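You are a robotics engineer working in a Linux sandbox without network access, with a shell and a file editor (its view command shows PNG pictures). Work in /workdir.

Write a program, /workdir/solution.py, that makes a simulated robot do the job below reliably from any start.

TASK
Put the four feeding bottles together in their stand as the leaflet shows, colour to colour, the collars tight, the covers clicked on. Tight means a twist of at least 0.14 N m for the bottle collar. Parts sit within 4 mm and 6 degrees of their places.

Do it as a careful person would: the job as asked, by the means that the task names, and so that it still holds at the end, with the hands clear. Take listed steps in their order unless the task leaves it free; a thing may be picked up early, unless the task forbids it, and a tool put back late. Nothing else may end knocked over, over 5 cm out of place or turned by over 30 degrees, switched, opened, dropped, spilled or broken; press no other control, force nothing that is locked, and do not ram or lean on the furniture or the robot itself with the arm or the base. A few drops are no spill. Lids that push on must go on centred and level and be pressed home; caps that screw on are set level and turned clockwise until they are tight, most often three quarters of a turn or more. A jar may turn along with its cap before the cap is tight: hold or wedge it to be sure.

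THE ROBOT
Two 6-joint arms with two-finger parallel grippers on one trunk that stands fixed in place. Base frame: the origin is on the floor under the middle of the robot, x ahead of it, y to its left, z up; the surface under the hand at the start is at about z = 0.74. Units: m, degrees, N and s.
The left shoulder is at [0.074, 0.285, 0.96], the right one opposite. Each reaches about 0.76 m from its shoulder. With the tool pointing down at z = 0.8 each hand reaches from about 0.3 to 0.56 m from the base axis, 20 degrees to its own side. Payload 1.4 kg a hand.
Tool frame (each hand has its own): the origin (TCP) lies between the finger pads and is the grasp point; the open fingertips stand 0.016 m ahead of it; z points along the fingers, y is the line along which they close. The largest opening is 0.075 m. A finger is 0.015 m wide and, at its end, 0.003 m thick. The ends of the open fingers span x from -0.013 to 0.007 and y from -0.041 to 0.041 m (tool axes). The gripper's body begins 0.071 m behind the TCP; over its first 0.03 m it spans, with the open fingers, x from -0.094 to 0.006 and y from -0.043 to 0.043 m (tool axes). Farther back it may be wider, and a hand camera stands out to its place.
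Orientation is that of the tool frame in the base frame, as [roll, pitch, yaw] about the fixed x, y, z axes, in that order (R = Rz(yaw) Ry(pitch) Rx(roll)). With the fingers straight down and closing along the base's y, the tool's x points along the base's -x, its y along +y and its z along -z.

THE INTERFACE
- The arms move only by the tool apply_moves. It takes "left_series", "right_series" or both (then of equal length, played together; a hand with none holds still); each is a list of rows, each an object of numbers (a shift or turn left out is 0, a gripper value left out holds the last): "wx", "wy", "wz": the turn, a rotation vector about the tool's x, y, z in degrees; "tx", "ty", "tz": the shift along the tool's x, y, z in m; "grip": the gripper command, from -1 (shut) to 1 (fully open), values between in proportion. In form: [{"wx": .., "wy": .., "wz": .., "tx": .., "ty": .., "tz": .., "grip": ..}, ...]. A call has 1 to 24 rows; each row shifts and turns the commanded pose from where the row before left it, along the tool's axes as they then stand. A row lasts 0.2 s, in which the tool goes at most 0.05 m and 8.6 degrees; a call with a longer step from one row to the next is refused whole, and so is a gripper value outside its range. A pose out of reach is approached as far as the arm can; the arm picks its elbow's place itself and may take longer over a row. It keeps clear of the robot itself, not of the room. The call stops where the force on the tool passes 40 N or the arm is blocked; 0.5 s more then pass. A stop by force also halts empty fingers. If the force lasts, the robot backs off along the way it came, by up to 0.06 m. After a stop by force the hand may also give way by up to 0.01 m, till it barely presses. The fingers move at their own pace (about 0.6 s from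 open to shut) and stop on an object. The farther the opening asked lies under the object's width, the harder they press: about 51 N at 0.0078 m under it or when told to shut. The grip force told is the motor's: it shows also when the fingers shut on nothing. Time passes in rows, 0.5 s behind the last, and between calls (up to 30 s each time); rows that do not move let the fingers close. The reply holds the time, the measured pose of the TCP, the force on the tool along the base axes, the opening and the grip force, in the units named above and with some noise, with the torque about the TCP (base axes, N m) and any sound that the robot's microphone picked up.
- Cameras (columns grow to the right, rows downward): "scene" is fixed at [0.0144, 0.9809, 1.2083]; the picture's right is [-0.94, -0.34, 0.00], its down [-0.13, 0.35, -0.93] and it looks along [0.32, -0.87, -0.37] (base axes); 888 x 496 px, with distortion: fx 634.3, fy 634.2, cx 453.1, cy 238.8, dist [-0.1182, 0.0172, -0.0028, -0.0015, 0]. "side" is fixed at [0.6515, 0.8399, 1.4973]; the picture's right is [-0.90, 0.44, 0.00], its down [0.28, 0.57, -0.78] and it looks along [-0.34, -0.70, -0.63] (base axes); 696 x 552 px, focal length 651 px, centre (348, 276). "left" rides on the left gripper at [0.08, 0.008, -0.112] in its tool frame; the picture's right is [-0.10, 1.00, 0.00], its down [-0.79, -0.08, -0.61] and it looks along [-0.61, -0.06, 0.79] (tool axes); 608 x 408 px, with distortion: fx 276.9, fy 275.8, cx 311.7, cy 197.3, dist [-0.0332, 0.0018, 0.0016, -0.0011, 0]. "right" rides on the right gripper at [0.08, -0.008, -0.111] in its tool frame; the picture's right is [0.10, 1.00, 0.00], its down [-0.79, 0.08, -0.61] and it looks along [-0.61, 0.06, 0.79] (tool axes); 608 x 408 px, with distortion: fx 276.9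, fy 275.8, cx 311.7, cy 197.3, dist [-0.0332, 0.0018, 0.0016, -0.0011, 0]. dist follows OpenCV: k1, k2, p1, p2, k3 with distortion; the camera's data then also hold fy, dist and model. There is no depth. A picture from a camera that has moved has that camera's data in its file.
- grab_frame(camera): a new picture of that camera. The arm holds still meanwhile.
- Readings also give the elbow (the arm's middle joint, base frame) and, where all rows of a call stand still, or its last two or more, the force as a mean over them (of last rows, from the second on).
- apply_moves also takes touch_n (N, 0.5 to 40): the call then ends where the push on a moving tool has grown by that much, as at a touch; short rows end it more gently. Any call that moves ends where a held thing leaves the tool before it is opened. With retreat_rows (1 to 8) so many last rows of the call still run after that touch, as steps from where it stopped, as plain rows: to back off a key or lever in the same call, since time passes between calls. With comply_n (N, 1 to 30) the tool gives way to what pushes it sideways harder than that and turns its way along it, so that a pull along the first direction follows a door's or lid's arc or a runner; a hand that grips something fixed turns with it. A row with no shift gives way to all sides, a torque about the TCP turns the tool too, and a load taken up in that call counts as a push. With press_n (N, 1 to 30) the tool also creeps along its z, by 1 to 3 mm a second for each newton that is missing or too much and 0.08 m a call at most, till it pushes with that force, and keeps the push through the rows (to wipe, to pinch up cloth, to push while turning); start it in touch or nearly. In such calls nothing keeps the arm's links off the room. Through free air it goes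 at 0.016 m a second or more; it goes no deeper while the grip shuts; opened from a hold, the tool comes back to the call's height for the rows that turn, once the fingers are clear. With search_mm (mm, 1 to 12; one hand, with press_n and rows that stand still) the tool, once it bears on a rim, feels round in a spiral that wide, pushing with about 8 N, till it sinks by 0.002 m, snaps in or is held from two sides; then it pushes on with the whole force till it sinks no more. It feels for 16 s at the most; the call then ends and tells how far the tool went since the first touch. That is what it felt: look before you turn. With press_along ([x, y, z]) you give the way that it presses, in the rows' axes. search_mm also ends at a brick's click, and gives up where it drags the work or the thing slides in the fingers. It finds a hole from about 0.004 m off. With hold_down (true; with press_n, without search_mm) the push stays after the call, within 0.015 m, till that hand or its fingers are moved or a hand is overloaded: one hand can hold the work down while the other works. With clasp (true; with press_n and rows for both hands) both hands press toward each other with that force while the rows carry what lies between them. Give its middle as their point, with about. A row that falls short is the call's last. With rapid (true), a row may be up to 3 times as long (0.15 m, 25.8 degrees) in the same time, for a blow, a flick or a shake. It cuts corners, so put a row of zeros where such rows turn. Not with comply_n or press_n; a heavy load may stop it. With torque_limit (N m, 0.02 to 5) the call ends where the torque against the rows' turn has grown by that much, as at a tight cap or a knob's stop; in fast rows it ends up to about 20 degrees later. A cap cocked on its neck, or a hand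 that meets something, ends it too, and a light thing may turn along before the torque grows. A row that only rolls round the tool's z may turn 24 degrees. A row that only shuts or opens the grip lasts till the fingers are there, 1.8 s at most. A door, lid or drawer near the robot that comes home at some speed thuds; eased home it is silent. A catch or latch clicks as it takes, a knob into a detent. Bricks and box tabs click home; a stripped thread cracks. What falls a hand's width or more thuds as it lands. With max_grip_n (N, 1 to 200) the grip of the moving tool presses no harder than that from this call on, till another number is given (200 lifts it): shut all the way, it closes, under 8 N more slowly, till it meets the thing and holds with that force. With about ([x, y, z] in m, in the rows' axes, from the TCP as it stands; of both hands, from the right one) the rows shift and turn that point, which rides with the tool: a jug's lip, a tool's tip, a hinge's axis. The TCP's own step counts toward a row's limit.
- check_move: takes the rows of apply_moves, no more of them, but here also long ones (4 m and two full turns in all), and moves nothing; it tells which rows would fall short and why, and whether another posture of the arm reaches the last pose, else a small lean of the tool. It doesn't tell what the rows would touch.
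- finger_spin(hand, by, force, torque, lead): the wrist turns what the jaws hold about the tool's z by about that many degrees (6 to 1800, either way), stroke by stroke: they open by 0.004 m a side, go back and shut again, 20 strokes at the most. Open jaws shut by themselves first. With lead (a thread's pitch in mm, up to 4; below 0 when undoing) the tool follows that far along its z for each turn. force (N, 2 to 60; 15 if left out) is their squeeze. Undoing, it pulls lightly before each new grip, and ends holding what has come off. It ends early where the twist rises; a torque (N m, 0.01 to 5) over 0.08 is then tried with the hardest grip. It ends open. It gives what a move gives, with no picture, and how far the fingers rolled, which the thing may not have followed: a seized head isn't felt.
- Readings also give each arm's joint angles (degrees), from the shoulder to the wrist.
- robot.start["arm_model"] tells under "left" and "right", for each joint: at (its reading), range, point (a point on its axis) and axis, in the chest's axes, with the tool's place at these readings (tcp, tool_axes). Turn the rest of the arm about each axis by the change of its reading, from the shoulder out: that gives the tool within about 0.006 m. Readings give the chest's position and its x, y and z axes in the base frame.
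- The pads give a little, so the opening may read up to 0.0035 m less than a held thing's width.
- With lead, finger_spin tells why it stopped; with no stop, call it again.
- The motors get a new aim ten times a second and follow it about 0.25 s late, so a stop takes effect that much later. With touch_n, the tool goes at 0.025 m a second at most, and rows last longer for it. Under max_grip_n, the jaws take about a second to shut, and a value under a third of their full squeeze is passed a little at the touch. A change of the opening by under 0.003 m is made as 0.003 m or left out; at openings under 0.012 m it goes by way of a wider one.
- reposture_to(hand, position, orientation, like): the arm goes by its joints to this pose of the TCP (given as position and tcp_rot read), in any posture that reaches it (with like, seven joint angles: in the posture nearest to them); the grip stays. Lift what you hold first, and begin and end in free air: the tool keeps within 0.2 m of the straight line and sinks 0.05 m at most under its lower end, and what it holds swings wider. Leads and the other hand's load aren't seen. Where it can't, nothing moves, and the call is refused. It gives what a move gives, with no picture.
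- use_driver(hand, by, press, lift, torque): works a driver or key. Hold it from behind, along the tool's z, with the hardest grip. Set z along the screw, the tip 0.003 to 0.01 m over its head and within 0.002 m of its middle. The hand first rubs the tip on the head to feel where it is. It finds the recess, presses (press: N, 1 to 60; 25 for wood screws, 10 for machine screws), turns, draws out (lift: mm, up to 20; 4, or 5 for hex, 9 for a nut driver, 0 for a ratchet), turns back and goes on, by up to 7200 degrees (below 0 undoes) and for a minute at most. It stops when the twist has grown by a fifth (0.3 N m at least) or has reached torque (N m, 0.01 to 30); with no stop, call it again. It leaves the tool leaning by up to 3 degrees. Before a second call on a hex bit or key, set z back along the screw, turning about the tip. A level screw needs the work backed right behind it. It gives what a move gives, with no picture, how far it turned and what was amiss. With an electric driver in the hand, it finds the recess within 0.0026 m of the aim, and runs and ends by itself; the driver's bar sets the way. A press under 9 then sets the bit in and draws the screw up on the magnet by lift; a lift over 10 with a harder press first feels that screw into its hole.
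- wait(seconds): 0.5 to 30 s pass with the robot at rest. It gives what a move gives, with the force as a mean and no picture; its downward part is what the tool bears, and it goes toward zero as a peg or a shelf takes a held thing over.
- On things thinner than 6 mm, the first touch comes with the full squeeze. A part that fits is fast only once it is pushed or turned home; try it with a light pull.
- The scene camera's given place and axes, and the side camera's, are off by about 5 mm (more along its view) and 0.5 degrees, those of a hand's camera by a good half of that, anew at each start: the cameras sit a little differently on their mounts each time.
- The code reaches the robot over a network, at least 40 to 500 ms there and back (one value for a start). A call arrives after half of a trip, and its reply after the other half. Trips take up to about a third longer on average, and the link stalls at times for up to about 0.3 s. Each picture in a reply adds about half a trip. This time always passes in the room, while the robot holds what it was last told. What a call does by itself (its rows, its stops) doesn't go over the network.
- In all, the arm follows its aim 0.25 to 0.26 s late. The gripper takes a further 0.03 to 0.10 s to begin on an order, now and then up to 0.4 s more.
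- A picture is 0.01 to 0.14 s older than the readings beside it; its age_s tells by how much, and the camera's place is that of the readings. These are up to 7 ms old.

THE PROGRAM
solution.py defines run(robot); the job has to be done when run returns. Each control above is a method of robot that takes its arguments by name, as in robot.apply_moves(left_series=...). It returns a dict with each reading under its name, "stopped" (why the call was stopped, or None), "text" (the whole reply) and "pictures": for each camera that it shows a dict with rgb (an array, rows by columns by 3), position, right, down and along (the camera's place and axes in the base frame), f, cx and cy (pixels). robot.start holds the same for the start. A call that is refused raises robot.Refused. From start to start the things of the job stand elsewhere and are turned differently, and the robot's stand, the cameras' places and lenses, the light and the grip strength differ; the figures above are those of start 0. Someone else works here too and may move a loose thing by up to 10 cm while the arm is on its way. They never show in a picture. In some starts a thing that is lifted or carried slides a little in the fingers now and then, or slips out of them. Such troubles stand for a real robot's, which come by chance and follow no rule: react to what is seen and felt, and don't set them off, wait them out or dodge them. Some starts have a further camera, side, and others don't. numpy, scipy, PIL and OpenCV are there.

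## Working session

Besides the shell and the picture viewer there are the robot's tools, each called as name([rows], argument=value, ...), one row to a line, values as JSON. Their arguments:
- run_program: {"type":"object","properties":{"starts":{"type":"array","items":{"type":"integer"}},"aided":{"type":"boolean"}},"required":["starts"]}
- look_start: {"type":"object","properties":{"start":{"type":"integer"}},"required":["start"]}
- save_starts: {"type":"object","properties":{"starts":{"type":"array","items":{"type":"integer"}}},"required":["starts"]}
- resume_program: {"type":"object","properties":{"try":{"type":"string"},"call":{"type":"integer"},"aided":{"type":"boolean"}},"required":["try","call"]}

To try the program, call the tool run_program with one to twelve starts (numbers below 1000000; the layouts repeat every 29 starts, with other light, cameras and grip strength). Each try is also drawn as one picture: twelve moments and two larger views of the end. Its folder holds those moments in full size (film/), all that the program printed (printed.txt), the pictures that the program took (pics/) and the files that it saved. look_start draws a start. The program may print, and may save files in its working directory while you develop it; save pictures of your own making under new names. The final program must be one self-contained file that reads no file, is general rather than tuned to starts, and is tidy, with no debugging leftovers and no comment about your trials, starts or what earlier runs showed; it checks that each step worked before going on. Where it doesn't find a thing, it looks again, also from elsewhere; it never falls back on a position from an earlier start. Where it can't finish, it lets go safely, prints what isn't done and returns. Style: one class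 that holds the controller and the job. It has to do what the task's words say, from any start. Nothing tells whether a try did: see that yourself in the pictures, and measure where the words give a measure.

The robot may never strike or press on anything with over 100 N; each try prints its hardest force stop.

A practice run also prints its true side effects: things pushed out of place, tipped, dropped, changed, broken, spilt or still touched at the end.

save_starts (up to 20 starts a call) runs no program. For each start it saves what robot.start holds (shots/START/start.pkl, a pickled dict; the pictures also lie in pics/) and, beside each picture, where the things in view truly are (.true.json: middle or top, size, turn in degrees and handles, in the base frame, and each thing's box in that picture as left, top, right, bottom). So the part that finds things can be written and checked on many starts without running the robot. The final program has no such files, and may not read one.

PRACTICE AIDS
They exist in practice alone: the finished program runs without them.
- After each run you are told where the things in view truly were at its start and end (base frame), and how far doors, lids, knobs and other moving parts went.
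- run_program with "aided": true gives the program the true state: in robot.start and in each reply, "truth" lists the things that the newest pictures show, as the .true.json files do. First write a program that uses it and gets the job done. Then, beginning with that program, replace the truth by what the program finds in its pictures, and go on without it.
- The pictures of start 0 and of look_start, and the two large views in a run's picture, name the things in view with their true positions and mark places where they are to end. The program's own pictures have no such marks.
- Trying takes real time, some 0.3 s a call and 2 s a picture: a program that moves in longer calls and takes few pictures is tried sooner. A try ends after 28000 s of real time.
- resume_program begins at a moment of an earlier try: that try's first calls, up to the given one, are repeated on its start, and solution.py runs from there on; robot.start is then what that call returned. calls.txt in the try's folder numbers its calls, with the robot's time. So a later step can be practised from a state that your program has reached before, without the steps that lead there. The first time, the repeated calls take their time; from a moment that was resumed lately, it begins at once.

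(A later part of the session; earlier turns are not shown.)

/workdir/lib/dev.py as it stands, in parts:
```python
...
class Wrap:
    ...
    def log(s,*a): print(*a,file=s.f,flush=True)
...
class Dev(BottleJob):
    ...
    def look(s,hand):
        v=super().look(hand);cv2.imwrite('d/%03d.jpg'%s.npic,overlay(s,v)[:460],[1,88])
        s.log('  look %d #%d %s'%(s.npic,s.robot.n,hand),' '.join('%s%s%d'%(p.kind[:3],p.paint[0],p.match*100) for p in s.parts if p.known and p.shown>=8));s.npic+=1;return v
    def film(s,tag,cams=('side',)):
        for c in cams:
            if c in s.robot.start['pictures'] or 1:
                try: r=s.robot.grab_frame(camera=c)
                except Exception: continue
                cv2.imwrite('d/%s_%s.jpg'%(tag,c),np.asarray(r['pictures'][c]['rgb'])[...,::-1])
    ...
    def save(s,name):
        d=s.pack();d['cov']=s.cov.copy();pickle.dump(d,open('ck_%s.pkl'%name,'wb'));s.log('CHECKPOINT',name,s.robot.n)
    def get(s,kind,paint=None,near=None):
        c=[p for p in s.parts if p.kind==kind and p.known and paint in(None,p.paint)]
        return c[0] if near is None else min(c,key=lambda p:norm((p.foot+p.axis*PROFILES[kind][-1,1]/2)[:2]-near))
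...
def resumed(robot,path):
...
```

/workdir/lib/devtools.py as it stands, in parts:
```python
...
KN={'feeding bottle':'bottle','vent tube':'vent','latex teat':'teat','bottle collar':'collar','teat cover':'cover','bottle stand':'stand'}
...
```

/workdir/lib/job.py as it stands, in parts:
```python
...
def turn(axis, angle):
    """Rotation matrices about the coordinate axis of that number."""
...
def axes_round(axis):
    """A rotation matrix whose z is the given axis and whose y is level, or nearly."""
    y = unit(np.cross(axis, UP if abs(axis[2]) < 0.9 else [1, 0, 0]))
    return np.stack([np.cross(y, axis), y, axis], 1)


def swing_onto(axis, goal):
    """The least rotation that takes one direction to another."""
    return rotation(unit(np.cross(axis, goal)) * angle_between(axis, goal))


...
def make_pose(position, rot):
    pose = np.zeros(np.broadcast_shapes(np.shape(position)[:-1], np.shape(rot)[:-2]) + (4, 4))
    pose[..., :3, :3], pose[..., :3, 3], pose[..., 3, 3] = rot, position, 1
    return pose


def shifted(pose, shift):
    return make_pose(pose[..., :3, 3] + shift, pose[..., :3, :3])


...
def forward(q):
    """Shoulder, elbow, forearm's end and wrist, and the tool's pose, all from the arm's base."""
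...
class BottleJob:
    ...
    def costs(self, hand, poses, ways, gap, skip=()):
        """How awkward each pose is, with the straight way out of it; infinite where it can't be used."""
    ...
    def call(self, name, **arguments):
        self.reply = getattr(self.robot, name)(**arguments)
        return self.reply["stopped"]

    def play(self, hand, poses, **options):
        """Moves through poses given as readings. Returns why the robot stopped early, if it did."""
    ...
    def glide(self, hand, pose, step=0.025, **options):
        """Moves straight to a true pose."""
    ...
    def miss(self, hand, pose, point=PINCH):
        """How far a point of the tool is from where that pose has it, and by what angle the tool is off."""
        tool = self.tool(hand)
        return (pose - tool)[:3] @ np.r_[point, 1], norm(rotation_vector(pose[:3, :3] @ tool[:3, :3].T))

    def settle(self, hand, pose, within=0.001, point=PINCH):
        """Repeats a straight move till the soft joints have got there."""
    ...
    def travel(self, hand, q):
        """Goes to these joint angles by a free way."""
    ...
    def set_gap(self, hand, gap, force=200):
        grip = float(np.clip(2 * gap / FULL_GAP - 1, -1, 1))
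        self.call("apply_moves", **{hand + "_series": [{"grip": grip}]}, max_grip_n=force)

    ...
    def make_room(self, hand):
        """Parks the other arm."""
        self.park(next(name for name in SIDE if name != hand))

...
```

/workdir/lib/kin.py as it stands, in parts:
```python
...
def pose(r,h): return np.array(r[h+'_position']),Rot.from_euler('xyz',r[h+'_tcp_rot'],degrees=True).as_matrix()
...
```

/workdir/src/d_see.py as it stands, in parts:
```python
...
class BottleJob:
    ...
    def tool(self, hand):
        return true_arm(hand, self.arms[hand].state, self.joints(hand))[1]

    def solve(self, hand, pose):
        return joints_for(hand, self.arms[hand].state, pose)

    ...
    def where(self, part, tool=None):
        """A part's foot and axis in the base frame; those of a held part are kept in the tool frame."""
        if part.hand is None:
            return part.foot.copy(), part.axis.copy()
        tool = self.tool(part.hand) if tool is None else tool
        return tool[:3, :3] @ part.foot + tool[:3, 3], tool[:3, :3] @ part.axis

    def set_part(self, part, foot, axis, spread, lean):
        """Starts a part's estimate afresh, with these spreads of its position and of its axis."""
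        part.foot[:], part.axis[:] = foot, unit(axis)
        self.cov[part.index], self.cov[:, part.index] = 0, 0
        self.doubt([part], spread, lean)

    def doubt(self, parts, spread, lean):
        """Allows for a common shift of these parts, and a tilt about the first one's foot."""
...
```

run_program(starts=[0,1,2,3,4,5,6,7,8,9], aided=true)

```text
start 0: the program ran to its end; ended at 80 s after 52 calls; force stops 0; side effects: none; picture: runs/006_start0/film.png
truly, at the start (base frame, m): bottle stand middle [0.485, 0.007, 0.758], turned 92.0 degrees; feeding bottle middle [0.377, 0.393, 0.802], turned 113.0 degrees; vent tube middle [0.35, 0.144, 0.751], turned 105.0 degrees; latex teat middle [0.261, -0.043, 0.76], turned -26.0 degrees; feeding bottle middle [0.267, 0.358, 0.802], turned 8.0 degrees; vent tube middle [0.261, 0.285, 0.755], turned -76.0 degrees; latex teat middle [0.266, -0.214, 0.76], turned -95.0 degrees; feeding bottle middle [0.33, 0.531, 0.802], turned 142.0 degrees; vent tube middle [0.315, 0.022, 0.751], turned -99.0 degrees; latex teat middle [0.255, -0.343, 0.76], turned -34.0 degrees; feeding bottle middle [0.578, 0.316, 0.802], turned 16.0 degrees; vent tube middle [0.218, 0.085, 0.751], turned -172.0 degrees; latex teat middle [0.429, -0.444, 0.76], turned -121.0 degrees; bottle collar middle [0.461, -0.371, 0.75], turned 150.0 degrees; teat cover middle [0.522, -0.462, 0.765], turned -146.0 degrees; bottle collar middle [0.592, -0.362, 0.75], turned -1.0 degrees
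truly, at the end (base frame, m): bottle stand middle [0.485, 0.007, 0.758], turned 92.0 degrees; feeding bottle middle [0.377, 0.393, 0.802], turned 113.0 degrees; vent tube middle [0.35, 0.144, 0.751], turned 105.0 degrees; latex teat middle [0.261, -0.043, 0.76], turned -26.0 degrees; feeding bottle middle [0.267, 0.358, 0.802], turned 8.0 degrees; vent tube middle [0.261, 0.285, 0.755], turned -76.0 degrees; latex teat middle [0.266, -0.214, 0.76], turned -95.0 degrees; feeding bottle middle [0.33, 0.531, 0.802], turned 142.0 degrees; vent tube middle [0.315, 0.022, 0.751], turned -99.0 degrees; latex teat middle [0.255, -0.343, 0.76], turned -34.0 degrees; feeding bottle middle [0.578, 0.316, 0.802], turned 16.0 degrees; vent tube middle [0.218, 0.085, 0.751], turned -172.0 degrees; latex teat middle [0.429, -0.444, 0.76], turned -121.0 degrees; bottle collar middle [0.461, -0.371, 0.75], turned 150.0 degrees; teat cover middle [0.522, -0.462, 0.765], turned -146.0 degrees; bottle collar middle [0.592, -0.362, 0.75], turned -1.0 degrees
[('bottle', 'pink')] shift [-5.99 -3.93 -0.01] turn -0.44 err v1.3 t0.7 b2.3 v2.0 t1.1 b1.8 v0.7 t1.8 b2.0 v1.7 t1.7 c2.0 c2.0 c1.6 miss ['bottle'] 80

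start 1: the program ran to its end; ended at 85 s after 52 calls; force stops 0; side effects: none; picture: runs/006_start1/film.png
truly, at the start (base frame, m): bottle stand middle [0.426, -0.05, 0.758], turned -90.0 degrees; feeding bottle middle [0.639, 0.338, 0.802], turned -96.0 degrees; vent tube middle [0.211, 0.203, 0.75], turned 123.0 degrees; latex teat middle [0.279, -0.457, 0.76], turned 91.0 degrees; feeding bottle middle [0.609, 0.069, 0.802], turned 44.0 degrees; vent tube middle [0.556, -0.009, 0.751], turned 95.0 degrees; latex teat middle [0.315, -0.388, 0.76], turned -75.0 degrees; feeding bottle middle [0.46, 0.459, 0.802], turned 23.0 degrees; vent tube middle [0.551, 0.047, 0.751], turned -105.0 degrees; latex teat middle [0.277, -0.291, 0.76], turned 6.0 degrees; feeding bottle middle [0.48, 0.2, 0.802], turned 110.0 degrees; vent tube middle [0.195, -0.168, 0.751], turned 176.0 degrees; latex teat middle [0.406, -0.595, 0.76], turned -59.0 degrees; bottle collar middle [0.28, -0.205, 0.75], turned 126.0 degrees; teat cover middle [0.618, -0.181, 0.765], turned 101.0 degrees; bottle collar middle [0.464, -0.293, 0.75], turned 1.0 degrees
truly, at the end (base frame, m): bottle stand middle [0.426, -0.05, 0.758], turned -90.0 degrees; feeding bottle middle [0.639, 0.338, 0.802], turned -96.0 degrees; vent tube middle [0.211, 0.203, 0.75], turned 123.0 degrees; latex teat middle [0.279, -0.457, 0.76], turned 91.0 degrees; feeding bottle middle [0.609, 0.069, 0.802], turned 44.0 degrees; vent tube middle [0.556, -0.009, 0.751], turned 95.0 degrees; latex teat middle [0.315, -0.388, 0.76], turned -75.0 degrees; feeding bottle middle [0.46, 0.459, 0.802], turned 23.0 degrees; vent tube middle [0.551, 0.047, 0.751], turned -105.0 degrees; latex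 teat middle [0.277, -0.291, 0.76], turned 6.0 degrees; feeding bottle middle [0.48, 0.2, 0.802], turned 110.0 degrees; vent tube middle [0.195, -0.168, 0.751], turned 176.0 degrees; latex teat middle [0.406, -0.595, 0.76], turned -59.0 degrees; bottle collar middle [0.28, -0.205, 0.75], turned 126.0 degrees; teat cover middle [0.618, -0.181, 0.765], turned 101.0 degrees; bottle collar middle [0.464, -0.293, 0.75], turned 1.0 degrees
[('vent', 'pale blue')] shift [-2.86  4.21 -0.24] turn 0.30 err b1.9 v0.8 t1.1 b1.0 v1.2 t0.8 b2.1 v1.1 t1.4 b1.4 t2.7 c1.2 c1.1 c0.9 miss ['vent'] 85

start 2: the program ran to its end; ended at 75 s after 52 calls; force stops 0; side effects: none; picture: runs/006_start2/film.png
truly, at the start (base frame, m): bottle stand middle [0.488, 0.067, 0.758], turned -83.0 degrees; feeding bottle middle [0.497, 0.523, 0.802], turned 11.0 degrees; vent tube middle [0.357, 0.058, 0.751], turned 148.0 degrees; latex teat middle [0.385, 0.278, 0.76], turned -90.0 degrees; feeding bottle middle [0.432, 0.349, 0.802], turned 82.0 degrees; vent tube middle [0.357, 0.338, 0.751], turned -147.0 degrees; latex teat middle [0.562, -0.152, 0.76], turned 174.0 degrees; feeding bottle middle [0.61, 0.367, 0.802], turned -27.0 degrees; vent tube middle [0.658, 0.284, 0.751], turned -93.0 degrees; latex teat middle [0.303, -0.374, 0.76], turned -10.0 degrees; feeding bottle middle [0.374, 0.444, 0.802], turned -87.0 degrees; vent tube middle [0.613, 0.006, 0.751], turned 68.0 degrees; latex teat middle [0.742, -0.169, 0.76], turned -61.0 degrees; bottle collar middle [0.387, -0.265, 0.75], turned 88.0 degrees; teat cover middle [0.637, -0.125, 0.765], turned 1.0 degrees; bottle collar middle [0.281, -0.186, 0.75], turned 100.0 degrees
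truly, at the end (base frame, m): bottle stand middle [0.488, 0.067, 0.758], turned -83.0 degrees; feeding bottle middle [0.497, 0.523, 0.802], turned 11.0 degrees; vent tube middle [0.357, 0.058, 0.751], turned 148.0 degrees; latex teat middle [0.385, 0.278, 0.76], turned -90.0 degrees; feeding bottle middle [0.432, 0.349, 0.802], turned 82.0 degrees; vent tube middle [0.357, 0.338, 0.751], turned -147.0 degrees; latex teat middle [0.562, -0.152, 0.76], turned 174.0 degrees; feeding bottle middle [0.61, 0.367, 0.802], turned -27.0 degrees; vent tube middle [0.658, 0.284, 0.751], turned -93.0 degrees; latex teat middle [0.303, -0.374, 0.76], turned -10.0 degrees; feeding bottle middle [0.374, 0.444, 0.802], turned -87.0 degrees; vent tube middle [0.613, 0.006, 0.751], turned 68.0 degrees; latex teat middle [0.742, -0.169, 0.76], turned -61.0 degrees; bottle collar middle [0.387, -0.265, 0.75], turned 88.0 degrees; teat cover middle [0.637, -0.125, 0.765], turned 1.0 degrees; bottle collar middle [0.281, -0.186, 0.75], turned 100.0 degrees
[] shift [12.9  -4.73 -0.1 ] turn -0.42 err b2.0 v0.3 t0.7 b0.6 v2.1 t0.9 b1.1 v0.9 t2.1 b1.3 v1.7 t1.8 c1.2 c1.6 c1.2 miss [] 75

start 3: the program ran to its end; ended at 81 s after 52 calls; force stops 0; side effects: none; picture: runs/006_start3/film.png
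truly, at the start (base frame, m): bottle stand middle [0.44, 0.038, 0.758], turned -88.0 degrees; feeding bottle middle [0.325, 0.442, 0.802], turned 176.0 degrees; vent tube middle [0.421, 0.355, 0.751], turned -65.0 degrees; latex teat middle [0.543, 0.109, 0.76], turned 129.0 degrees; feeding bottle middle [0.479, 0.53, 0.802], turned -6.0 degrees; vent tube middle [0.326, 0.187, 0.755], turned -34.0 degrees; latex teat middle [0.555, -0.149, 0.76], turned 66.0 degrees; feeding bottle middle [0.568, 0.184, 0.802], turned 39.0 degrees; vent tube middle [0.267, 0.356, 0.751], turned -49.0 degrees; latex teat middle [0.337, 0.009, 0.76], turned 25.0 degrees; feeding bottle middle [0.566, 0.337, 0.802], turned 174.0 degrees; vent tube middle [0.244, 0.217, 0.755], turned -61.0 degrees; latex teat middle [0.663, -0.147, 0.76], turned 168.0 degrees; bottle collar middle [0.345, -0.258, 0.75], turned -89.0 degrees; teat cover middle [0.476, -0.214, 0.765], turned -95.0 degrees; bottle collar middle [0.346, -0.398, 0.75], turned -3.0 degrees
truly, at the end (base frame, m): bottle stand middle [0.44, 0.038, 0.758], turned -88.0 degrees; feeding bottle middle [0.325, 0.442, 0.802], turned 176.0 degrees; vent tube middle [0.421, 0.355, 0.751], turned -65.0 degrees; latex teat middle [0.543, 0.109, 0.76], turned 129.0 degrees; feeding bottle middle [0.479, 0.53, 0.802], turned -6.0 degrees; vent tube middle [0.326, 0.187, 0.755], turned -34.0 degrees; latex teat middle [0.555, -0.149, 0.76], turned 66.0 degrees; feeding bottle middle [0.568, 0.184, 0.802], turned 39.0 degrees; vent tube middle [0.267, 0.356, 0.751], turned -49.0 degrees; latex teat middle [0.337, 0.009, 0.76], turned 25.0 degrees; feeding bottle middle [0.566, 0.337, 0.802], turned 174.0 degrees; vent tube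 middle [0.244, 0.217, 0.755], turned -61.0 degrees; latex teat middle [0.663, -0.147, 0.76], turned 168.0 degrees; bottle collar middle [0.345, -0.258, 0.75], turned -89.0 degrees; teat cover middle [0.476, -0.214, 0.765], turned -95.0 degrees; bottle collar middle [0.346, -0.398, 0.75], turned -3.0 degrees
[('bottle', 'pink')] shift [ 9.23  4.83 -0.16] turn 0.50 err v1.0 t0.4 b1.6 v0.9 t0.5 b0.9 v1.0 t0.2 b0.7 v0.3 t1.0 c0.7 c1.1 c1.0 miss ['bottle'] 81

start 4: the program ran to its end; ended at 75 s after 52 calls; force stops 0; side effects: none; picture: runs/006_start4/film.png
truly, at the start (base frame, m): bottle stand middle [0.475, 0.048, 0.758], turned 85.0 degrees; feeding bottle middle [0.422, 0.34, 0.802], turned 147.0 degrees; vent tube middle [0.314, 0.308, 0.755], turned -169.0 degrees; latex teat middle [0.298, -0.019, 0.76], turned 8.0 degrees; feeding bottle middle [0.638, 0.328, 0.802], turned 178.0 degrees; vent tube middle [0.584, 0.373, 0.751], turned 168.0 degrees; latex teat middle [0.356, -0.018, 0.76], turned 115.0 degrees; feeding bottle middle [0.592, 0.078, 0.802], turned -161.0 degrees; vent tube middle [0.342, 0.44, 0.751], turned 96.0 degrees; latex teat middle [0.634, -0.043, 0.76], turned 110.0 degrees; feeding bottle middle [0.471, 0.465, 0.802], turned 157.0 degrees; vent tube middle [0.602, 0.244, 0.751], turned -141.0 degrees; latex teat middle [0.272, -0.307, 0.76], turned -76.0 degrees; bottle collar middle [0.389, -0.295, 0.75], turned -82.0 degrees; teat cover middle [0.511, -0.197, 0.765], turned -14.0 degrees; bottle collar middle [0.323, -0.128, 0.75], turned 128.0 degrees
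truly, at the end (base frame, m): bottle stand middle [0.475, 0.048, 0.758], turned 85.0 degrees; feeding bottle middle [0.422, 0.34, 0.802], turned 147.0 degrees; vent tube middle [0.314, 0.308, 0.755], turned -169.0 degrees; latex teat middle [0.298, -0.019, 0.76], turned 8.0 degrees; feeding bottle middle [0.638, 0.328, 0.802], turned 178.0 degrees; vent tube middle [0.584, 0.373, 0.751], turned 168.0 degrees; latex teat middle [0.356, -0.018, 0.76], turned 115.0 degrees; feeding bottle middle [0.592, 0.078, 0.802], turned -161.0 degrees; vent tube middle [0.342, 0.44, 0.751], turned 96.0 degrees; latex teat middle [0.634, -0.043, 0.76], turned 110.0 degrees; feeding bottle middle [0.471, 0.465, 0.802], turned 157.0 degrees; vent tube middle [0.602, 0.244, 0.751], turned -141.0 degrees; latex teat middle [0.272, -0.307, 0.76], turned -76.0 degrees; bottle collar middle [0.389, -0.295, 0.75], turned -82.0 degrees; teat cover middle [0.511, -0.197, 0.765], turned -14.0 degrees; bottle collar middle [0.323, -0.128, 0.75], turned 128.0 degrees
[] shift [ 7.66  8.05 -0.15] turn 0.51 err b0.6 v0.9 t0.5 b1.1 v1.8 t1.1 b1.1 v0.6 t0.8 b1.0 v1.0 t1.6 c1.3 c1.0 c1.0 miss [] 75

start 5: the program ran to its end; ended at 89 s after 52 calls; force stops 0; side effects: none; picture: runs/006_start5/film.png
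truly, at the start (base frame, m): bottle stand middle [0.488, -0.082, 0.758], turned -89.0 degrees; feeding bottle middle [0.521, 0.233, 0.802], turned -94.0 degrees; vent tube middle [0.344, 0.439, 0.751], turned -16.0 degrees; latex teat middle [0.397, -0.048, 0.76], turned -60.0 degrees; feeding bottle middle [0.452, 0.322, 0.802], turned -93.0 degrees; vent tube middle [0.232, -0.004, 0.745], turned 94.0 degrees; latex teat middle [0.434, -0.312, 0.76], turned -32.0 degrees; feeding bottle middle [0.56, 0.446, 0.802], turned 127.0 degrees; vent tube middle [0.423, 0.228, 0.751], turned -145.0 degrees; latex teat middle [0.397, -0.174, 0.76], turned 9.0 degrees; feeding bottle middle [0.618, 0.358, 0.802], turned -30.0 degrees; vent tube middle [0.294, 0.041, 0.751], turned 85.0 degrees; latex teat middle [0.296, -0.071, 0.76], turned 5.0 degrees; bottle collar middle [0.513, -0.501, 0.75], turned 14.0 degrees; teat cover middle [0.612, 0.078, 0.765], turned -10.0 degrees; bottle collar middle [0.599, -0.037, 0.75], turned -84.0 degrees
truly, at the end (base frame, m): bottle stand middle [0.488, -0.082, 0.758], turned -89.0 degrees; feeding bottle middle [0.521, 0.233, 0.802], turned -94.0 degrees; vent tube middle [0.344, 0.439, 0.751], turned -16.0 degrees; latex teat middle [0.397, -0.048, 0.76], turned -60.0 degrees; feeding bottle middle [0.452, 0.322, 0.802], turned -93.0 degrees; vent tube middle [0.232, -0.004, 0.745], turned 94.0 degrees; latex teat middle [0.434, -0.312, 0.76], turned -32.0 degrees; feeding bottle middle [0.56, 0.446, 0.802], turned 127.0 degrees; vent tube middle [0.423, 0.228, 0.751], turned -145.0 degrees; latex teat middle [0.397, -0.174, 0.76], turned 9.0 degrees; feeding bottle middle [0.618, 0.358, 0.802], turned -30.0 degrees;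 vent tube middle [0.294, 0.041, 0.751], turned 85.0 degrees; latex teat middle [0.296, -0.071, 0.76], turned 5.0 degrees; bottle collar middle [0.513, -0.501, 0.75], turned 14.0 degrees; teat cover middle [0.612, 0.078, 0.765], turned -10.0 degrees; bottle collar middle [0.599, -0.037, 0.75], turned -84.0 degrees
[('bottle', 'blue')] shift [-2.73 -5.2  -0.09] turn -0.56 err b1.0 v1.2 t0.2 v0.5 t1.1 b1.3 v1.6 t0.7 b0.8 v0.2 t0.7 c1.7 c0.8 c0.7 miss ['bottle'] 89

start 6: the program ran to its end; ended at 90 s after 52 calls; force stops 0; side effects: none; picture: runs/006_start6/film.png
truly, at the start (base frame, m): bottle stand middle [0.591, 0.083, 0.758], turned -91.0 degrees; feeding bottle middle [0.468, 0.106, 0.802], turned 31.0 degrees; vent tube middle [0.37, 0.208, 0.751], turned 135.0 degrees; latex teat middle [0.214, -0.132, 0.76], turned -142.0 degrees; feeding bottle middle [0.354, 0.04, 0.802], turned 73.0 degrees; vent tube middle [0.383, 0.136, 0.751], turned 96.0 degrees; latex teat middle [0.257, -0.392, 0.76], turned -165.0 degrees; feeding bottle middle [0.267, 0.305, 0.802], turned -73.0 degrees; vent tube middle [0.331, -0.142, 0.751], turned 63.0 degrees; latex teat middle [0.348, -0.075, 0.76], turned 74.0 degrees; feeding bottle middle [0.612, 0.369, 0.802], turned -163.0 degrees; vent tube middle [0.483, -0.014, 0.751], turned 2.0 degrees; latex teat middle [0.347, -0.323, 0.76], turned 7.0 degrees; bottle collar middle [0.508, -0.158, 0.75], turned 161.0 degrees; teat cover middle [0.591, -0.314, 0.765], turned -37.0 degrees; bottle collar middle [0.493, -0.552, 0.75], turned -140.0 degrees
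truly, at the end (base frame, m): bottle stand middle [0.591, 0.083, 0.758], turned -91.0 degrees; feeding bottle middle [0.468, 0.106, 0.802], turned 31.0 degrees; vent tube middle [0.37, 0.208, 0.751], turned 135.0 degrees; latex teat middle [0.214, -0.132, 0.76], turned -142.0 degrees; feeding bottle middle [0.354, 0.04, 0.802], turned 73.0 degrees; vent tube middle [0.383, 0.136, 0.751], turned 96.0 degrees; latex teat middle [0.257, -0.392, 0.76], turned -165.0 degrees; feeding bottle middle [0.267, 0.305, 0.802], turned -73.0 degrees; vent tube middle [0.331, -0.142, 0.751], turned 63.0 degrees; latex teat middle [0.348, -0.075, 0.76], turned 74.0 degrees; feeding bottle middle [0.612, 0.369, 0.802], turned -163.0 degrees; vent tube middle [0.483, -0.014, 0.751], turned 2.0 degrees; latex teat middle [0.347, -0.323, 0.76], turned 7.0 degrees; bottle collar middle [0.508, -0.158, 0.75], turned 161.0 degrees; teat cover middle [0.591, -0.314, 0.765], turned -37.0 degrees; bottle collar middle [0.493, -0.552, 0.75], turned -140.0 degrees
[] shift [ 4.72 -0.32 -0.17] turn -0.35 err b1.1 v1.5 t1.0 b0.8 v1.2 t1.7 b2.4 v1.1 t0.7 b2.5 v0.8 t1.3 c1.1 c1.5 c2.5 miss [] 90

start 7: the program ran to its end; ended at 81 s after 52 calls; force stops 0; side effects: none; picture: runs/006_start7/film.png
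truly, at the start (base frame, m): bottle stand middle [0.476, -0.05, 0.758], turned -90.0 degrees; feeding bottle middle [0.541, 0.265, 0.802], turned 23.0 degrees; vent tube middle [0.278, 0.157, 0.755], turned -125.0 degrees; latex teat middle [0.286, -0.142, 0.76], turned -88.0 degrees; feeding bottle middle [0.543, 0.399, 0.802], turned -97.0 degrees; vent tube middle [0.338, -0.024, 0.754], turned -37.0 degrees; latex teat middle [0.363, -0.435, 0.76], turned 45.0 degrees; feeding bottle middle [0.29, 0.24, 0.802], turned 97.0 degrees; vent tube middle [0.282, 0.302, 0.751], turned 90.0 degrees; latex teat middle [0.283, -0.238, 0.76], turned -115.0 degrees; feeding bottle middle [0.607, 0.066, 0.802], turned -10.0 degrees; vent tube middle [0.584, -0.167, 0.751], turned 134.0 degrees; latex teat middle [0.245, -0.015, 0.76], turned -22.0 degrees; bottle collar middle [0.394, -0.317, 0.75], turned 171.0 degrees; teat cover middle [0.39, -0.105, 0.765], turned 172.0 degrees; bottle collar middle [0.488, -0.604, 0.75], turned 79.0 degrees
truly, at the end (base frame, m): bottle stand middle [0.476, -0.05, 0.758], turned -90.0 degrees; feeding bottle middle [0.541, 0.265, 0.802], turned 23.0 degrees; vent tube middle [0.278, 0.157, 0.755], turned -125.0 degrees; latex teat middle [0.286, -0.142, 0.76], turned -88.0 degrees; feeding bottle middle [0.543, 0.399, 0.802], turned -97.0 degrees; vent tube middle [0.338, -0.024, 0.754], turned -37.0 degrees; latex teat middle [0.363, -0.435, 0.76], turned 45.0 degrees; feeding bottle middle [0.29, 0.24, 0.802], turned 97.0 degrees; vent tube middle [0.282, 0.302, 0.751], turned 90.0 degrees; latex teat middle [0.283, -0.238, 0.76], turned -115.0 degrees; feeding bottle middle [0.607, 0.066, 0.802], turned -10.0 degrees;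 vent tube middle [0.584, -0.167, 0.751], turned 134.0 degrees; latex teat middle [0.245, -0.015, 0.76], turned -22.0 degrees; bottle collar middle [0.394, -0.317, 0.75], turned 171.0 degrees; teat cover middle [0.39, -0.105, 0.765], turned 172.0 degrees; bottle collar middle [0.488, -0.604, 0.75], turned 79.0 degrees
[('bottle', 'yellow'), ('vent', 'pale blue'), ('vent', 'pale blue')] shift [ 6.53 -1.9  -0.21] turn -0.28 err b0.8 t0.5 b1.2 t1.2 v1.2 t0.8 b1.0 v0.6 t1.1 c0.8 c0.2 c2.2 miss ['vent', 'vent', 'bottle'] 81

start 8: the program ran to its end; ended at 77 s after 52 calls; force stops 0; side effects: none; picture: runs/006_start8/film.png
truly, at the start (base frame, m): bottle stand middle [0.516, 0.044, 0.758], turned -91.0 degrees; feeding bottle middle [0.502, 0.504, 0.802], turned 113.0 degrees; vent tube middle [0.411, 0.199, 0.755], turned -26.0 degrees; latex teat middle [0.435, -0.3, 0.76], turned 120.0 degrees; feeding bottle middle [0.415, 0.421, 0.802], turned 43.0 degrees; vent tube middle [0.619, 0.158, 0.751], turned 91.0 degrees; latex teat middle [0.72, -0.053, 0.76], turned -128.0 degrees; feeding bottle middle [0.655, 0.35, 0.802], turned 130.0 degrees; vent tube middle [0.329, 0.146, 0.755], turned -65.0 degrees; latex teat middle [0.412, -0.096, 0.76], turned 46.0 degrees; feeding bottle middle [0.478, 0.309, 0.802], turned -86.0 degrees; vent tube middle [0.628, 0.251, 0.751], turned 20.0 degrees; latex teat middle [0.369, -0.013, 0.76], turned 101.0 degrees; bottle collar middle [0.685, -0.165, 0.75], turned 60.0 degrees; teat cover middle [0.545, -0.387, 0.765], turned -67.0 degrees; bottle collar middle [0.678, 0.034, 0.75], turned -41.0 degrees
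truly, at the end (base frame, m): bottle stand middle [0.516, 0.044, 0.758], turned -91.0 degrees; feeding bottle middle [0.502, 0.504, 0.802], turned 113.0 degrees; vent tube middle [0.411, 0.199, 0.755], turned -26.0 degrees; latex teat middle [0.435, -0.3, 0.76], turned 120.0 degrees; feeding bottle middle [0.415, 0.421, 0.802], turned 43.0 degrees; vent tube middle [0.619, 0.158, 0.751], turned 91.0 degrees; latex teat middle [0.72, -0.053, 0.76], turned -128.0 degrees; feeding bottle middle [0.655, 0.35, 0.802], turned 130.0 degrees; vent tube middle [0.329, 0.146, 0.755], turned -65.0 degrees; latex teat middle [0.412, -0.096, 0.76], turned 46.0 degrees; feeding bottle middle [0.478, 0.309, 0.802], turned -86.0 degrees; vent tube middle [0.628, 0.251, 0.751], turned 20.0 degrees; latex teat middle [0.369, -0.013, 0.76], turned 101.0 degrees; bottle collar middle [0.685, -0.165, 0.75], turned 60.0 degrees; teat cover middle [0.545, -0.387, 0.765], turned -67.0 degrees; bottle collar middle [0.678, 0.034, 0.75], turned -41.0 degrees
[('bottle', 'blue'), ('vent', 'pale blue')] shift [-11.66  -1.12   0.13] turn 0.06 err b1.4 v1.7 t0.8 v1.2 t0.4 b0.5 t0.6 b0.9 v1.0 t0.5 c1.1 c0.8 c0.5 miss ['bottle', 'vent'] 77

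start 9: the program ran to its end; ended at 87 s after 52 calls; force stops 0; side effects: none; picture: runs/006_start9/film.png
truly, at the start (base frame, m): bottle stand middle [0.426, 0.0, 0.758], turned -90.0 degrees; feeding bottle middle [0.607, 0.05, 0.802], turned -86.0 degrees; vent tube middle [0.449, 0.403, 0.751], turned 169.0 degrees; latex teat middle [0.252, -0.183, 0.76], turned 48.0 degrees; feeding bottle middle [0.348, 0.268, 0.802], turned -1.0 degrees; vent tube middle [0.206, 0.014, 0.751], turned 180.0 degrees; latex teat middle [0.233, -0.256, 0.76], turned -60.0 degrees; feeding bottle middle [0.62, 0.422, 0.802], turned -39.0 degrees; vent tube middle [0.548, 0.235, 0.751], turned -117.0 degrees; latex teat middle [0.466, -0.306, 0.76], turned -26.0 degrees; feeding bottle middle [0.253, 0.341, 0.802], turned -87.0 degrees; vent tube middle [0.325, -0.019, 0.751], turned -79.0 degrees; latex teat middle [0.565, -0.126, 0.76], turned -128.0 degrees; bottle collar middle [0.379, -0.273, 0.75], turned -6.0 degrees; teat cover middle [0.523, 0.05, 0.765], turned -45.0 degrees; bottle collar middle [0.635, -0.02, 0.75], turned 170.0 degrees
truly, at the end (base frame, m): bottle stand middle [0.426, 0.0, 0.758], turned -90.0 degrees; feeding bottle middle [0.607, 0.05, 0.802], turned -86.0 degrees; vent tube middle [0.449, 0.403, 0.751], turned 169.0 degrees; latex teat middle [0.252, -0.183, 0.76], turned 48.0 degrees; feeding bottle middle [0.348, 0.268, 0.802], turned -1.0 degrees; vent tube middle [0.206, 0.014, 0.751], turned 180.0 degrees; latex teat middle [0.233, -0.256, 0.76], turned -60.0 degrees; feeding bottle middle [0.62, 0.422, 0.802], turned -39.0 degrees; vent tube middle [0.548, 0.235, 0.751], turned -117.0 degrees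; latex teat middle [0.466, -0.306, 0.76], turned -26.0 degrees; feeding bottle middle [0.253, 0.341, 0.802], turned -87.0 degrees; vent tube middle [0.325, -0.019, 0.751], turned -79.0 degrees; latex teat middle [0.565, -0.126, 0.76], turned -128.0 degrees; bottle collar middle [0.379, -0.273, 0.75], turned -6.0 degrees; teat cover middle [0.523, 0.05, 0.765], turned -45.0 degrees; bottle collar middle [0.635, -0.02, 0.75], turned 170.0 degrees
[('bottle', 'green')] shift [ -0.8  -12.03  -0.18] turn -1.69 err b0.4 v0.9 t0.7 b0.3 v0.9 t0.4 b0.5 v0.8 t1.2 v0.4 t0.4 c0.8 c0.3 c0.6 miss ['bottle'] 87
```

```bash
cd /workdir; tail -3 runs/006_start0/log.txt | cut -c1-250; tail -2 runs/006_start0/calls.txt | cut -c1-200; grep -m3 '#' runs/006_start0/log.txt | cut -c1-250
cat > lib/exp.py <<'EOF'
from dev import *
def grasps(kind,foot,axis):
    how=HANDLING[kind];leans=np.arange(how.leans[1],how.leans[2]+1,5)
    rot=axes_round(axis)@turn(2,np.arange(0,360,10)*DEG)@turn(1,np.pi-leans*DEG)[:,None]
    return make_pose(foot+how.height*axis-rot@PINCH,rot),leans
def plan(J,part,goal,hands=SIDE,skip=()):
    how=HANDLING[part.kind];best=(np.inf,)
    for h in hands:
        A,leans=grasps(part.kind,part.foot,part.axis);B,_=grasps(part.kind,goal,UP);a=A.reshape(-1,4,4);b=B.reshape(-1,4,4)
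        ca=J.costs(h,a,-.07*a[:,:3,2],how.width+how.room).reshape(A.shape[:2]);cb=J.costs(h,b,how.drop*UP,how.width+how.room,[part,*skip]).reshape(A.shape[:2])
        c=ca.min(1)+cb.min(1)+((leans-how.leans[0])/40)**2;i=c.argmin();J.log('plan',h,ca.min(1),cb.min(1))
        if c[i]<best[0]: best=(c[i],h,A[i,ca[i].argmin()],B[i,cb[i].argmin()],leans[i])
    J.log('best',best[0],best[1:2],best[4:]);return best[1:4]
def aligned(pose,foot0,axis0,foot,axis):
    R=swing_onto(axis0,axis);return make_pose(foot-R@foot0,R)@pose
def pick(J,h,part,pose):
    how=HANDLING[part.kind];f0,a0=J.where(part);J.make_room(h)
    J.travel(h,J.solve(h,shifted(pose,-.07*pose[:3,2])));J.set_gap(h,how.width+how.room)
    J.doubt([part],[.003,.003,0],0);J.look(h)
    T=aligned(pose,f0,a0,*J.where(part));J.settle(h,shifted(T,-.025*T[:3,2]),.0015);J.look(h)
    T=aligned(pose,f0,a0,*J.where(part));J.glide(h,shifted(T,-.004*T[:3,2]),.008);J.log('miss',J.miss(h,T)[0]*1e3);J.settle(h,T,.001);J.log('miss',J.miss(h,T)[0]*1e3)
    J.set_gap(h,0,how.force);t=np.linalg.inv(J.tool(h));foot=t[:3,:3]@part.foot+t[:3,3];axis=t[:3,:3]@part.axis
    J.log('grasped',foot*1e3,axis*100);foot[1]=axis[1]=0;part.hand=h;J.arms[h].held=part;J.set_part(part,foot,axis,[.002,.001,.002],np.array([[.01],[.03],[.01]]))
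    J.glide(h,shifted(J.tool(h),.03*UP));J.look(h);J.log('held',part.foot*1e3,part.axis*100)
def fitting(J,part,pose,foot,axis=UP): return aligned(pose,*J.where(part,pose),foot,axis)
def hover(J,h,part,pose,goal,stack,heights):
    T=fitting(J,part,pose,goal()+heights[0]*UP);J.travel(h,J.solve(h,T))
    for z in heights:
        J.settle(h,fitting(J,part,pose,goal()+z*UP),.002,part.foot)
        J.doubt([part],[.001,.0003,.001],np.array([[.003],[.015],[.003]]));J.doubt(stack,[.0005,.0005,0],0);J.look(h);J.log('held',part.foot*1e3,part.axis*100,'goal',goal()*1e3,'at',J.where(part)[0]*1e3)
    T=fitting(J,part,pose,goal()+z*UP);J.settle(h,T,.0006,part.foot);J.log('miss',J.miss(h,T,part.foot)[0]*1e3)
def release(J,h,part,foot=None):
    f,a=J.where(part);how=HANDLING[part.kind];J.set_gap(h,how.width+how.room);part.hand=None;J.arms[h].held=None
    J.set_part(part,f if foot is None else foot,a if foot is None else UP,[.003,.003,.004],.03);J.log('released at',f*1e3,a*100)
    T=J.tool(h);J.glide(h,shifted(T,-.05*T[:3,2]));J.look(h);show(J,part)
def show(J,*parts):
    for p in parts: J.log('SHOW',p.kind,p.foot*1e3,p.axis*100,'match',round(p.match,2),'sd',np.sqrt(np.diag(J.cov)[p.index])*1e3)
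def truth(J,*names):
    for t in J.robot.truth or []:
        if KN.get(t['name']) in names: J.log('TRUTH',{k:v for k,v in t.items() if k not in('box',)})
EOF
cat > solution.py <<'EOF'
import sys;sys.path.insert(0,'/workdir/lib')
from exp import *
def run(robot):
    J=resumed(robot,'/workdir/runs/006_start0/ck_survey.pkl')
    p=[p for p in J.parts if p.kind=='bottle' and p.paint=='pink'][0];p.known=True;J.set_part(p,[.383,.397,.74],UP,[.01,.01,0],0)
    J.boxes['rack']=(make_pose([.276,.184,.74],np.eye(3)),np.array([.028,.12,.007]));J.posts=[('post',np.array([.276,.094+.06*i,.74]),UP) for i in range(4)]
    ring=J.get('ring','green');b=J.get('bottle','green');goal=lambda:ring.foot+.007*UP
    h,A,B=plan(J,b,goal());pick(J,h,b,A);hover(J,h,b,B,goal,[ring],[.05,.035]);J.film('a')
    J.glide(h,fitting(J,b,B,goal()-.006*UP),.005,touch_n=6);J.log('at',J.where(b)[0]*1e3,goal()*1e3);J.film('b');J.save('bottle_in')
    T=J.tool(h);about=(np.linalg.inv(T)@np.r_[J.where(b)[0]+.083*UP,1])[:3]
    for k in range(3):
        J.play(h,[shifted(aligned(T,UP*0,UP,UP*0,UP),0)@np.eye(4)][:0]+[forward(J.solve(h,make_pose(goal()-turn(2,-a*DEG)@goal(),turn(2,-a*DEG))@T))[1] for a in np.arange(1,4)*3+9*k])
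    J.look(h);release(J,h,b,goal());J.film('c');truth(J,'bottle','stand');J.call('wait',seconds=.5);J.save('bottle')
EOF
```

```text
  #51 78.4 right_series=21 [0.2207, -0.521, 1.015] [179.7, 9.7, 125.3] F[-0.3, -0.2, -1.4] T[-0.01, -0.01, 0.02] g74.9/0 right joints allow a turn about the tool's z of: [120.0, -120.0] right joints allow a turn about the tool's z of=[120.0, -120.0]
  #52 79.5 wait seconds=0.5 [0.221, 0.5201, 1.0174] [-179.8, 9.7, -125.2] F[-0.2, -0.5, -0.4] T[0.03, -0.03, 0.0] g74.9/0 [0.2209, -0.5209, 1.0151] [179.6, 9.7, 125.4] F[0.5, -0.6, -0.2] T[-0.03, -0.04, 0.0] g74.9/0
CHECKPOINT survey 52
51 78.4 s apply_moves
52 79.5 s wait
  #1 2.3 right_series=8 [0.222, -0.5198, 1.0188] [-180.0, 9.9, 125.1] F[1.3, -1.5, 1.3] T[0.02, 0.03, -0.04] g74.9/0 right joints allow a turn about the tool's z of: [120.0, -120.0] right joints allow a turn about the tool's z of=[120.0, -120.0]
  #2 5.0 left_series=10 [0.3898, 0.1065, 0.9968] [179.7, 5.1, 110.0] F[-0.9, 0.1, -1.4] T[0.03, 0.0, 0.01] g74.9/0 left joints allow a turn about the tool's z of: [80.0, -160.0] left joints allow a turn about the tool's z of=[80.0, -160.0]
  look 0 #3 left 
```

resume_program(try="006_start0", call=52, aided=true)

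```text
start 0: the program ran to its end; ended at 123 s after 43 calls; force stops 0; side effects: none; picture: runs/007_start0/film.png
truly, at the start (base frame, m): bottle stand middle [0.485, 0.007, 0.758], turned 92.0 degrees; feeding bottle middle [0.377, 0.393, 0.802], turned 113.0 degrees; vent tube middle [0.35, 0.144, 0.751], turned 105.0 degrees; latex teat middle [0.261, -0.043, 0.76], turned -26.0 degrees; feeding bottle middle [0.267, 0.358, 0.802], turned 8.0 degrees; vent tube middle [0.261, 0.285, 0.755], turned -76.0 degrees; latex teat middle [0.266, -0.214, 0.76], turned -95.0 degrees; feeding bottle middle [0.33, 0.531, 0.802], turned 142.0 degrees; vent tube middle [0.315, 0.022, 0.751], turned -99.0 degrees; latex teat middle [0.255, -0.343, 0.76], turned -34.0 degrees; feeding bottle middle [0.578, 0.316, 0.802], turned 16.0 degrees; vent tube middle [0.218, 0.085, 0.751], turned -172.0 degrees; latex teat middle [0.429, -0.444, 0.76], turned -121.0 degrees; bottle collar middle [0.461, -0.371, 0.75], turned 150.0 degrees; teat cover middle [0.522, -0.462, 0.765], turned -146.0 degrees; bottle collar middle [0.592, -0.362, 0.75], turned -1.0 degrees
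truly, at the end (base frame, m): bottle stand middle [0.485, 0.007, 0.758], turned 92.0 degrees; feeding bottle middle [0.377, 0.393, 0.802], turned 113.0 degrees; vent tube middle [0.35, 0.144, 0.751], turned 105.0 degrees; latex teat middle [0.261, -0.043, 0.76], turned -26.0 degrees; feeding bottle middle [0.267, 0.358, 0.802], turned 8.0 degrees; vent tube middle [0.261, 0.285, 0.755], turned -76.0 degrees; latex teat middle [0.266, -0.214, 0.76], turned -95.0 degrees; feeding bottle middle [0.33, 0.531, 0.802], turned 142.0 degrees; vent tube middle [0.315, 0.022, 0.751], turned -99.0 degrees; latex teat middle [0.255, -0.343, 0.76], turned -34.0 degrees; feeding bottle middle [0.478, 0.141, 0.81], turned -41.0 degrees; vent tube middle [0.218, 0.085, 0.751], turned -172.0 degrees; latex teat middle [0.429, -0.444, 0.76], turned -121.0 degrees; bottle collar middle [0.461, -0.371, 0.75], turned 150.0 degrees; teat cover middle [0.522, -0.462, 0.765], turned -146.0 degrees; bottle collar middle [0.592, -0.362, 0.75], turned -1.0 degrees
```

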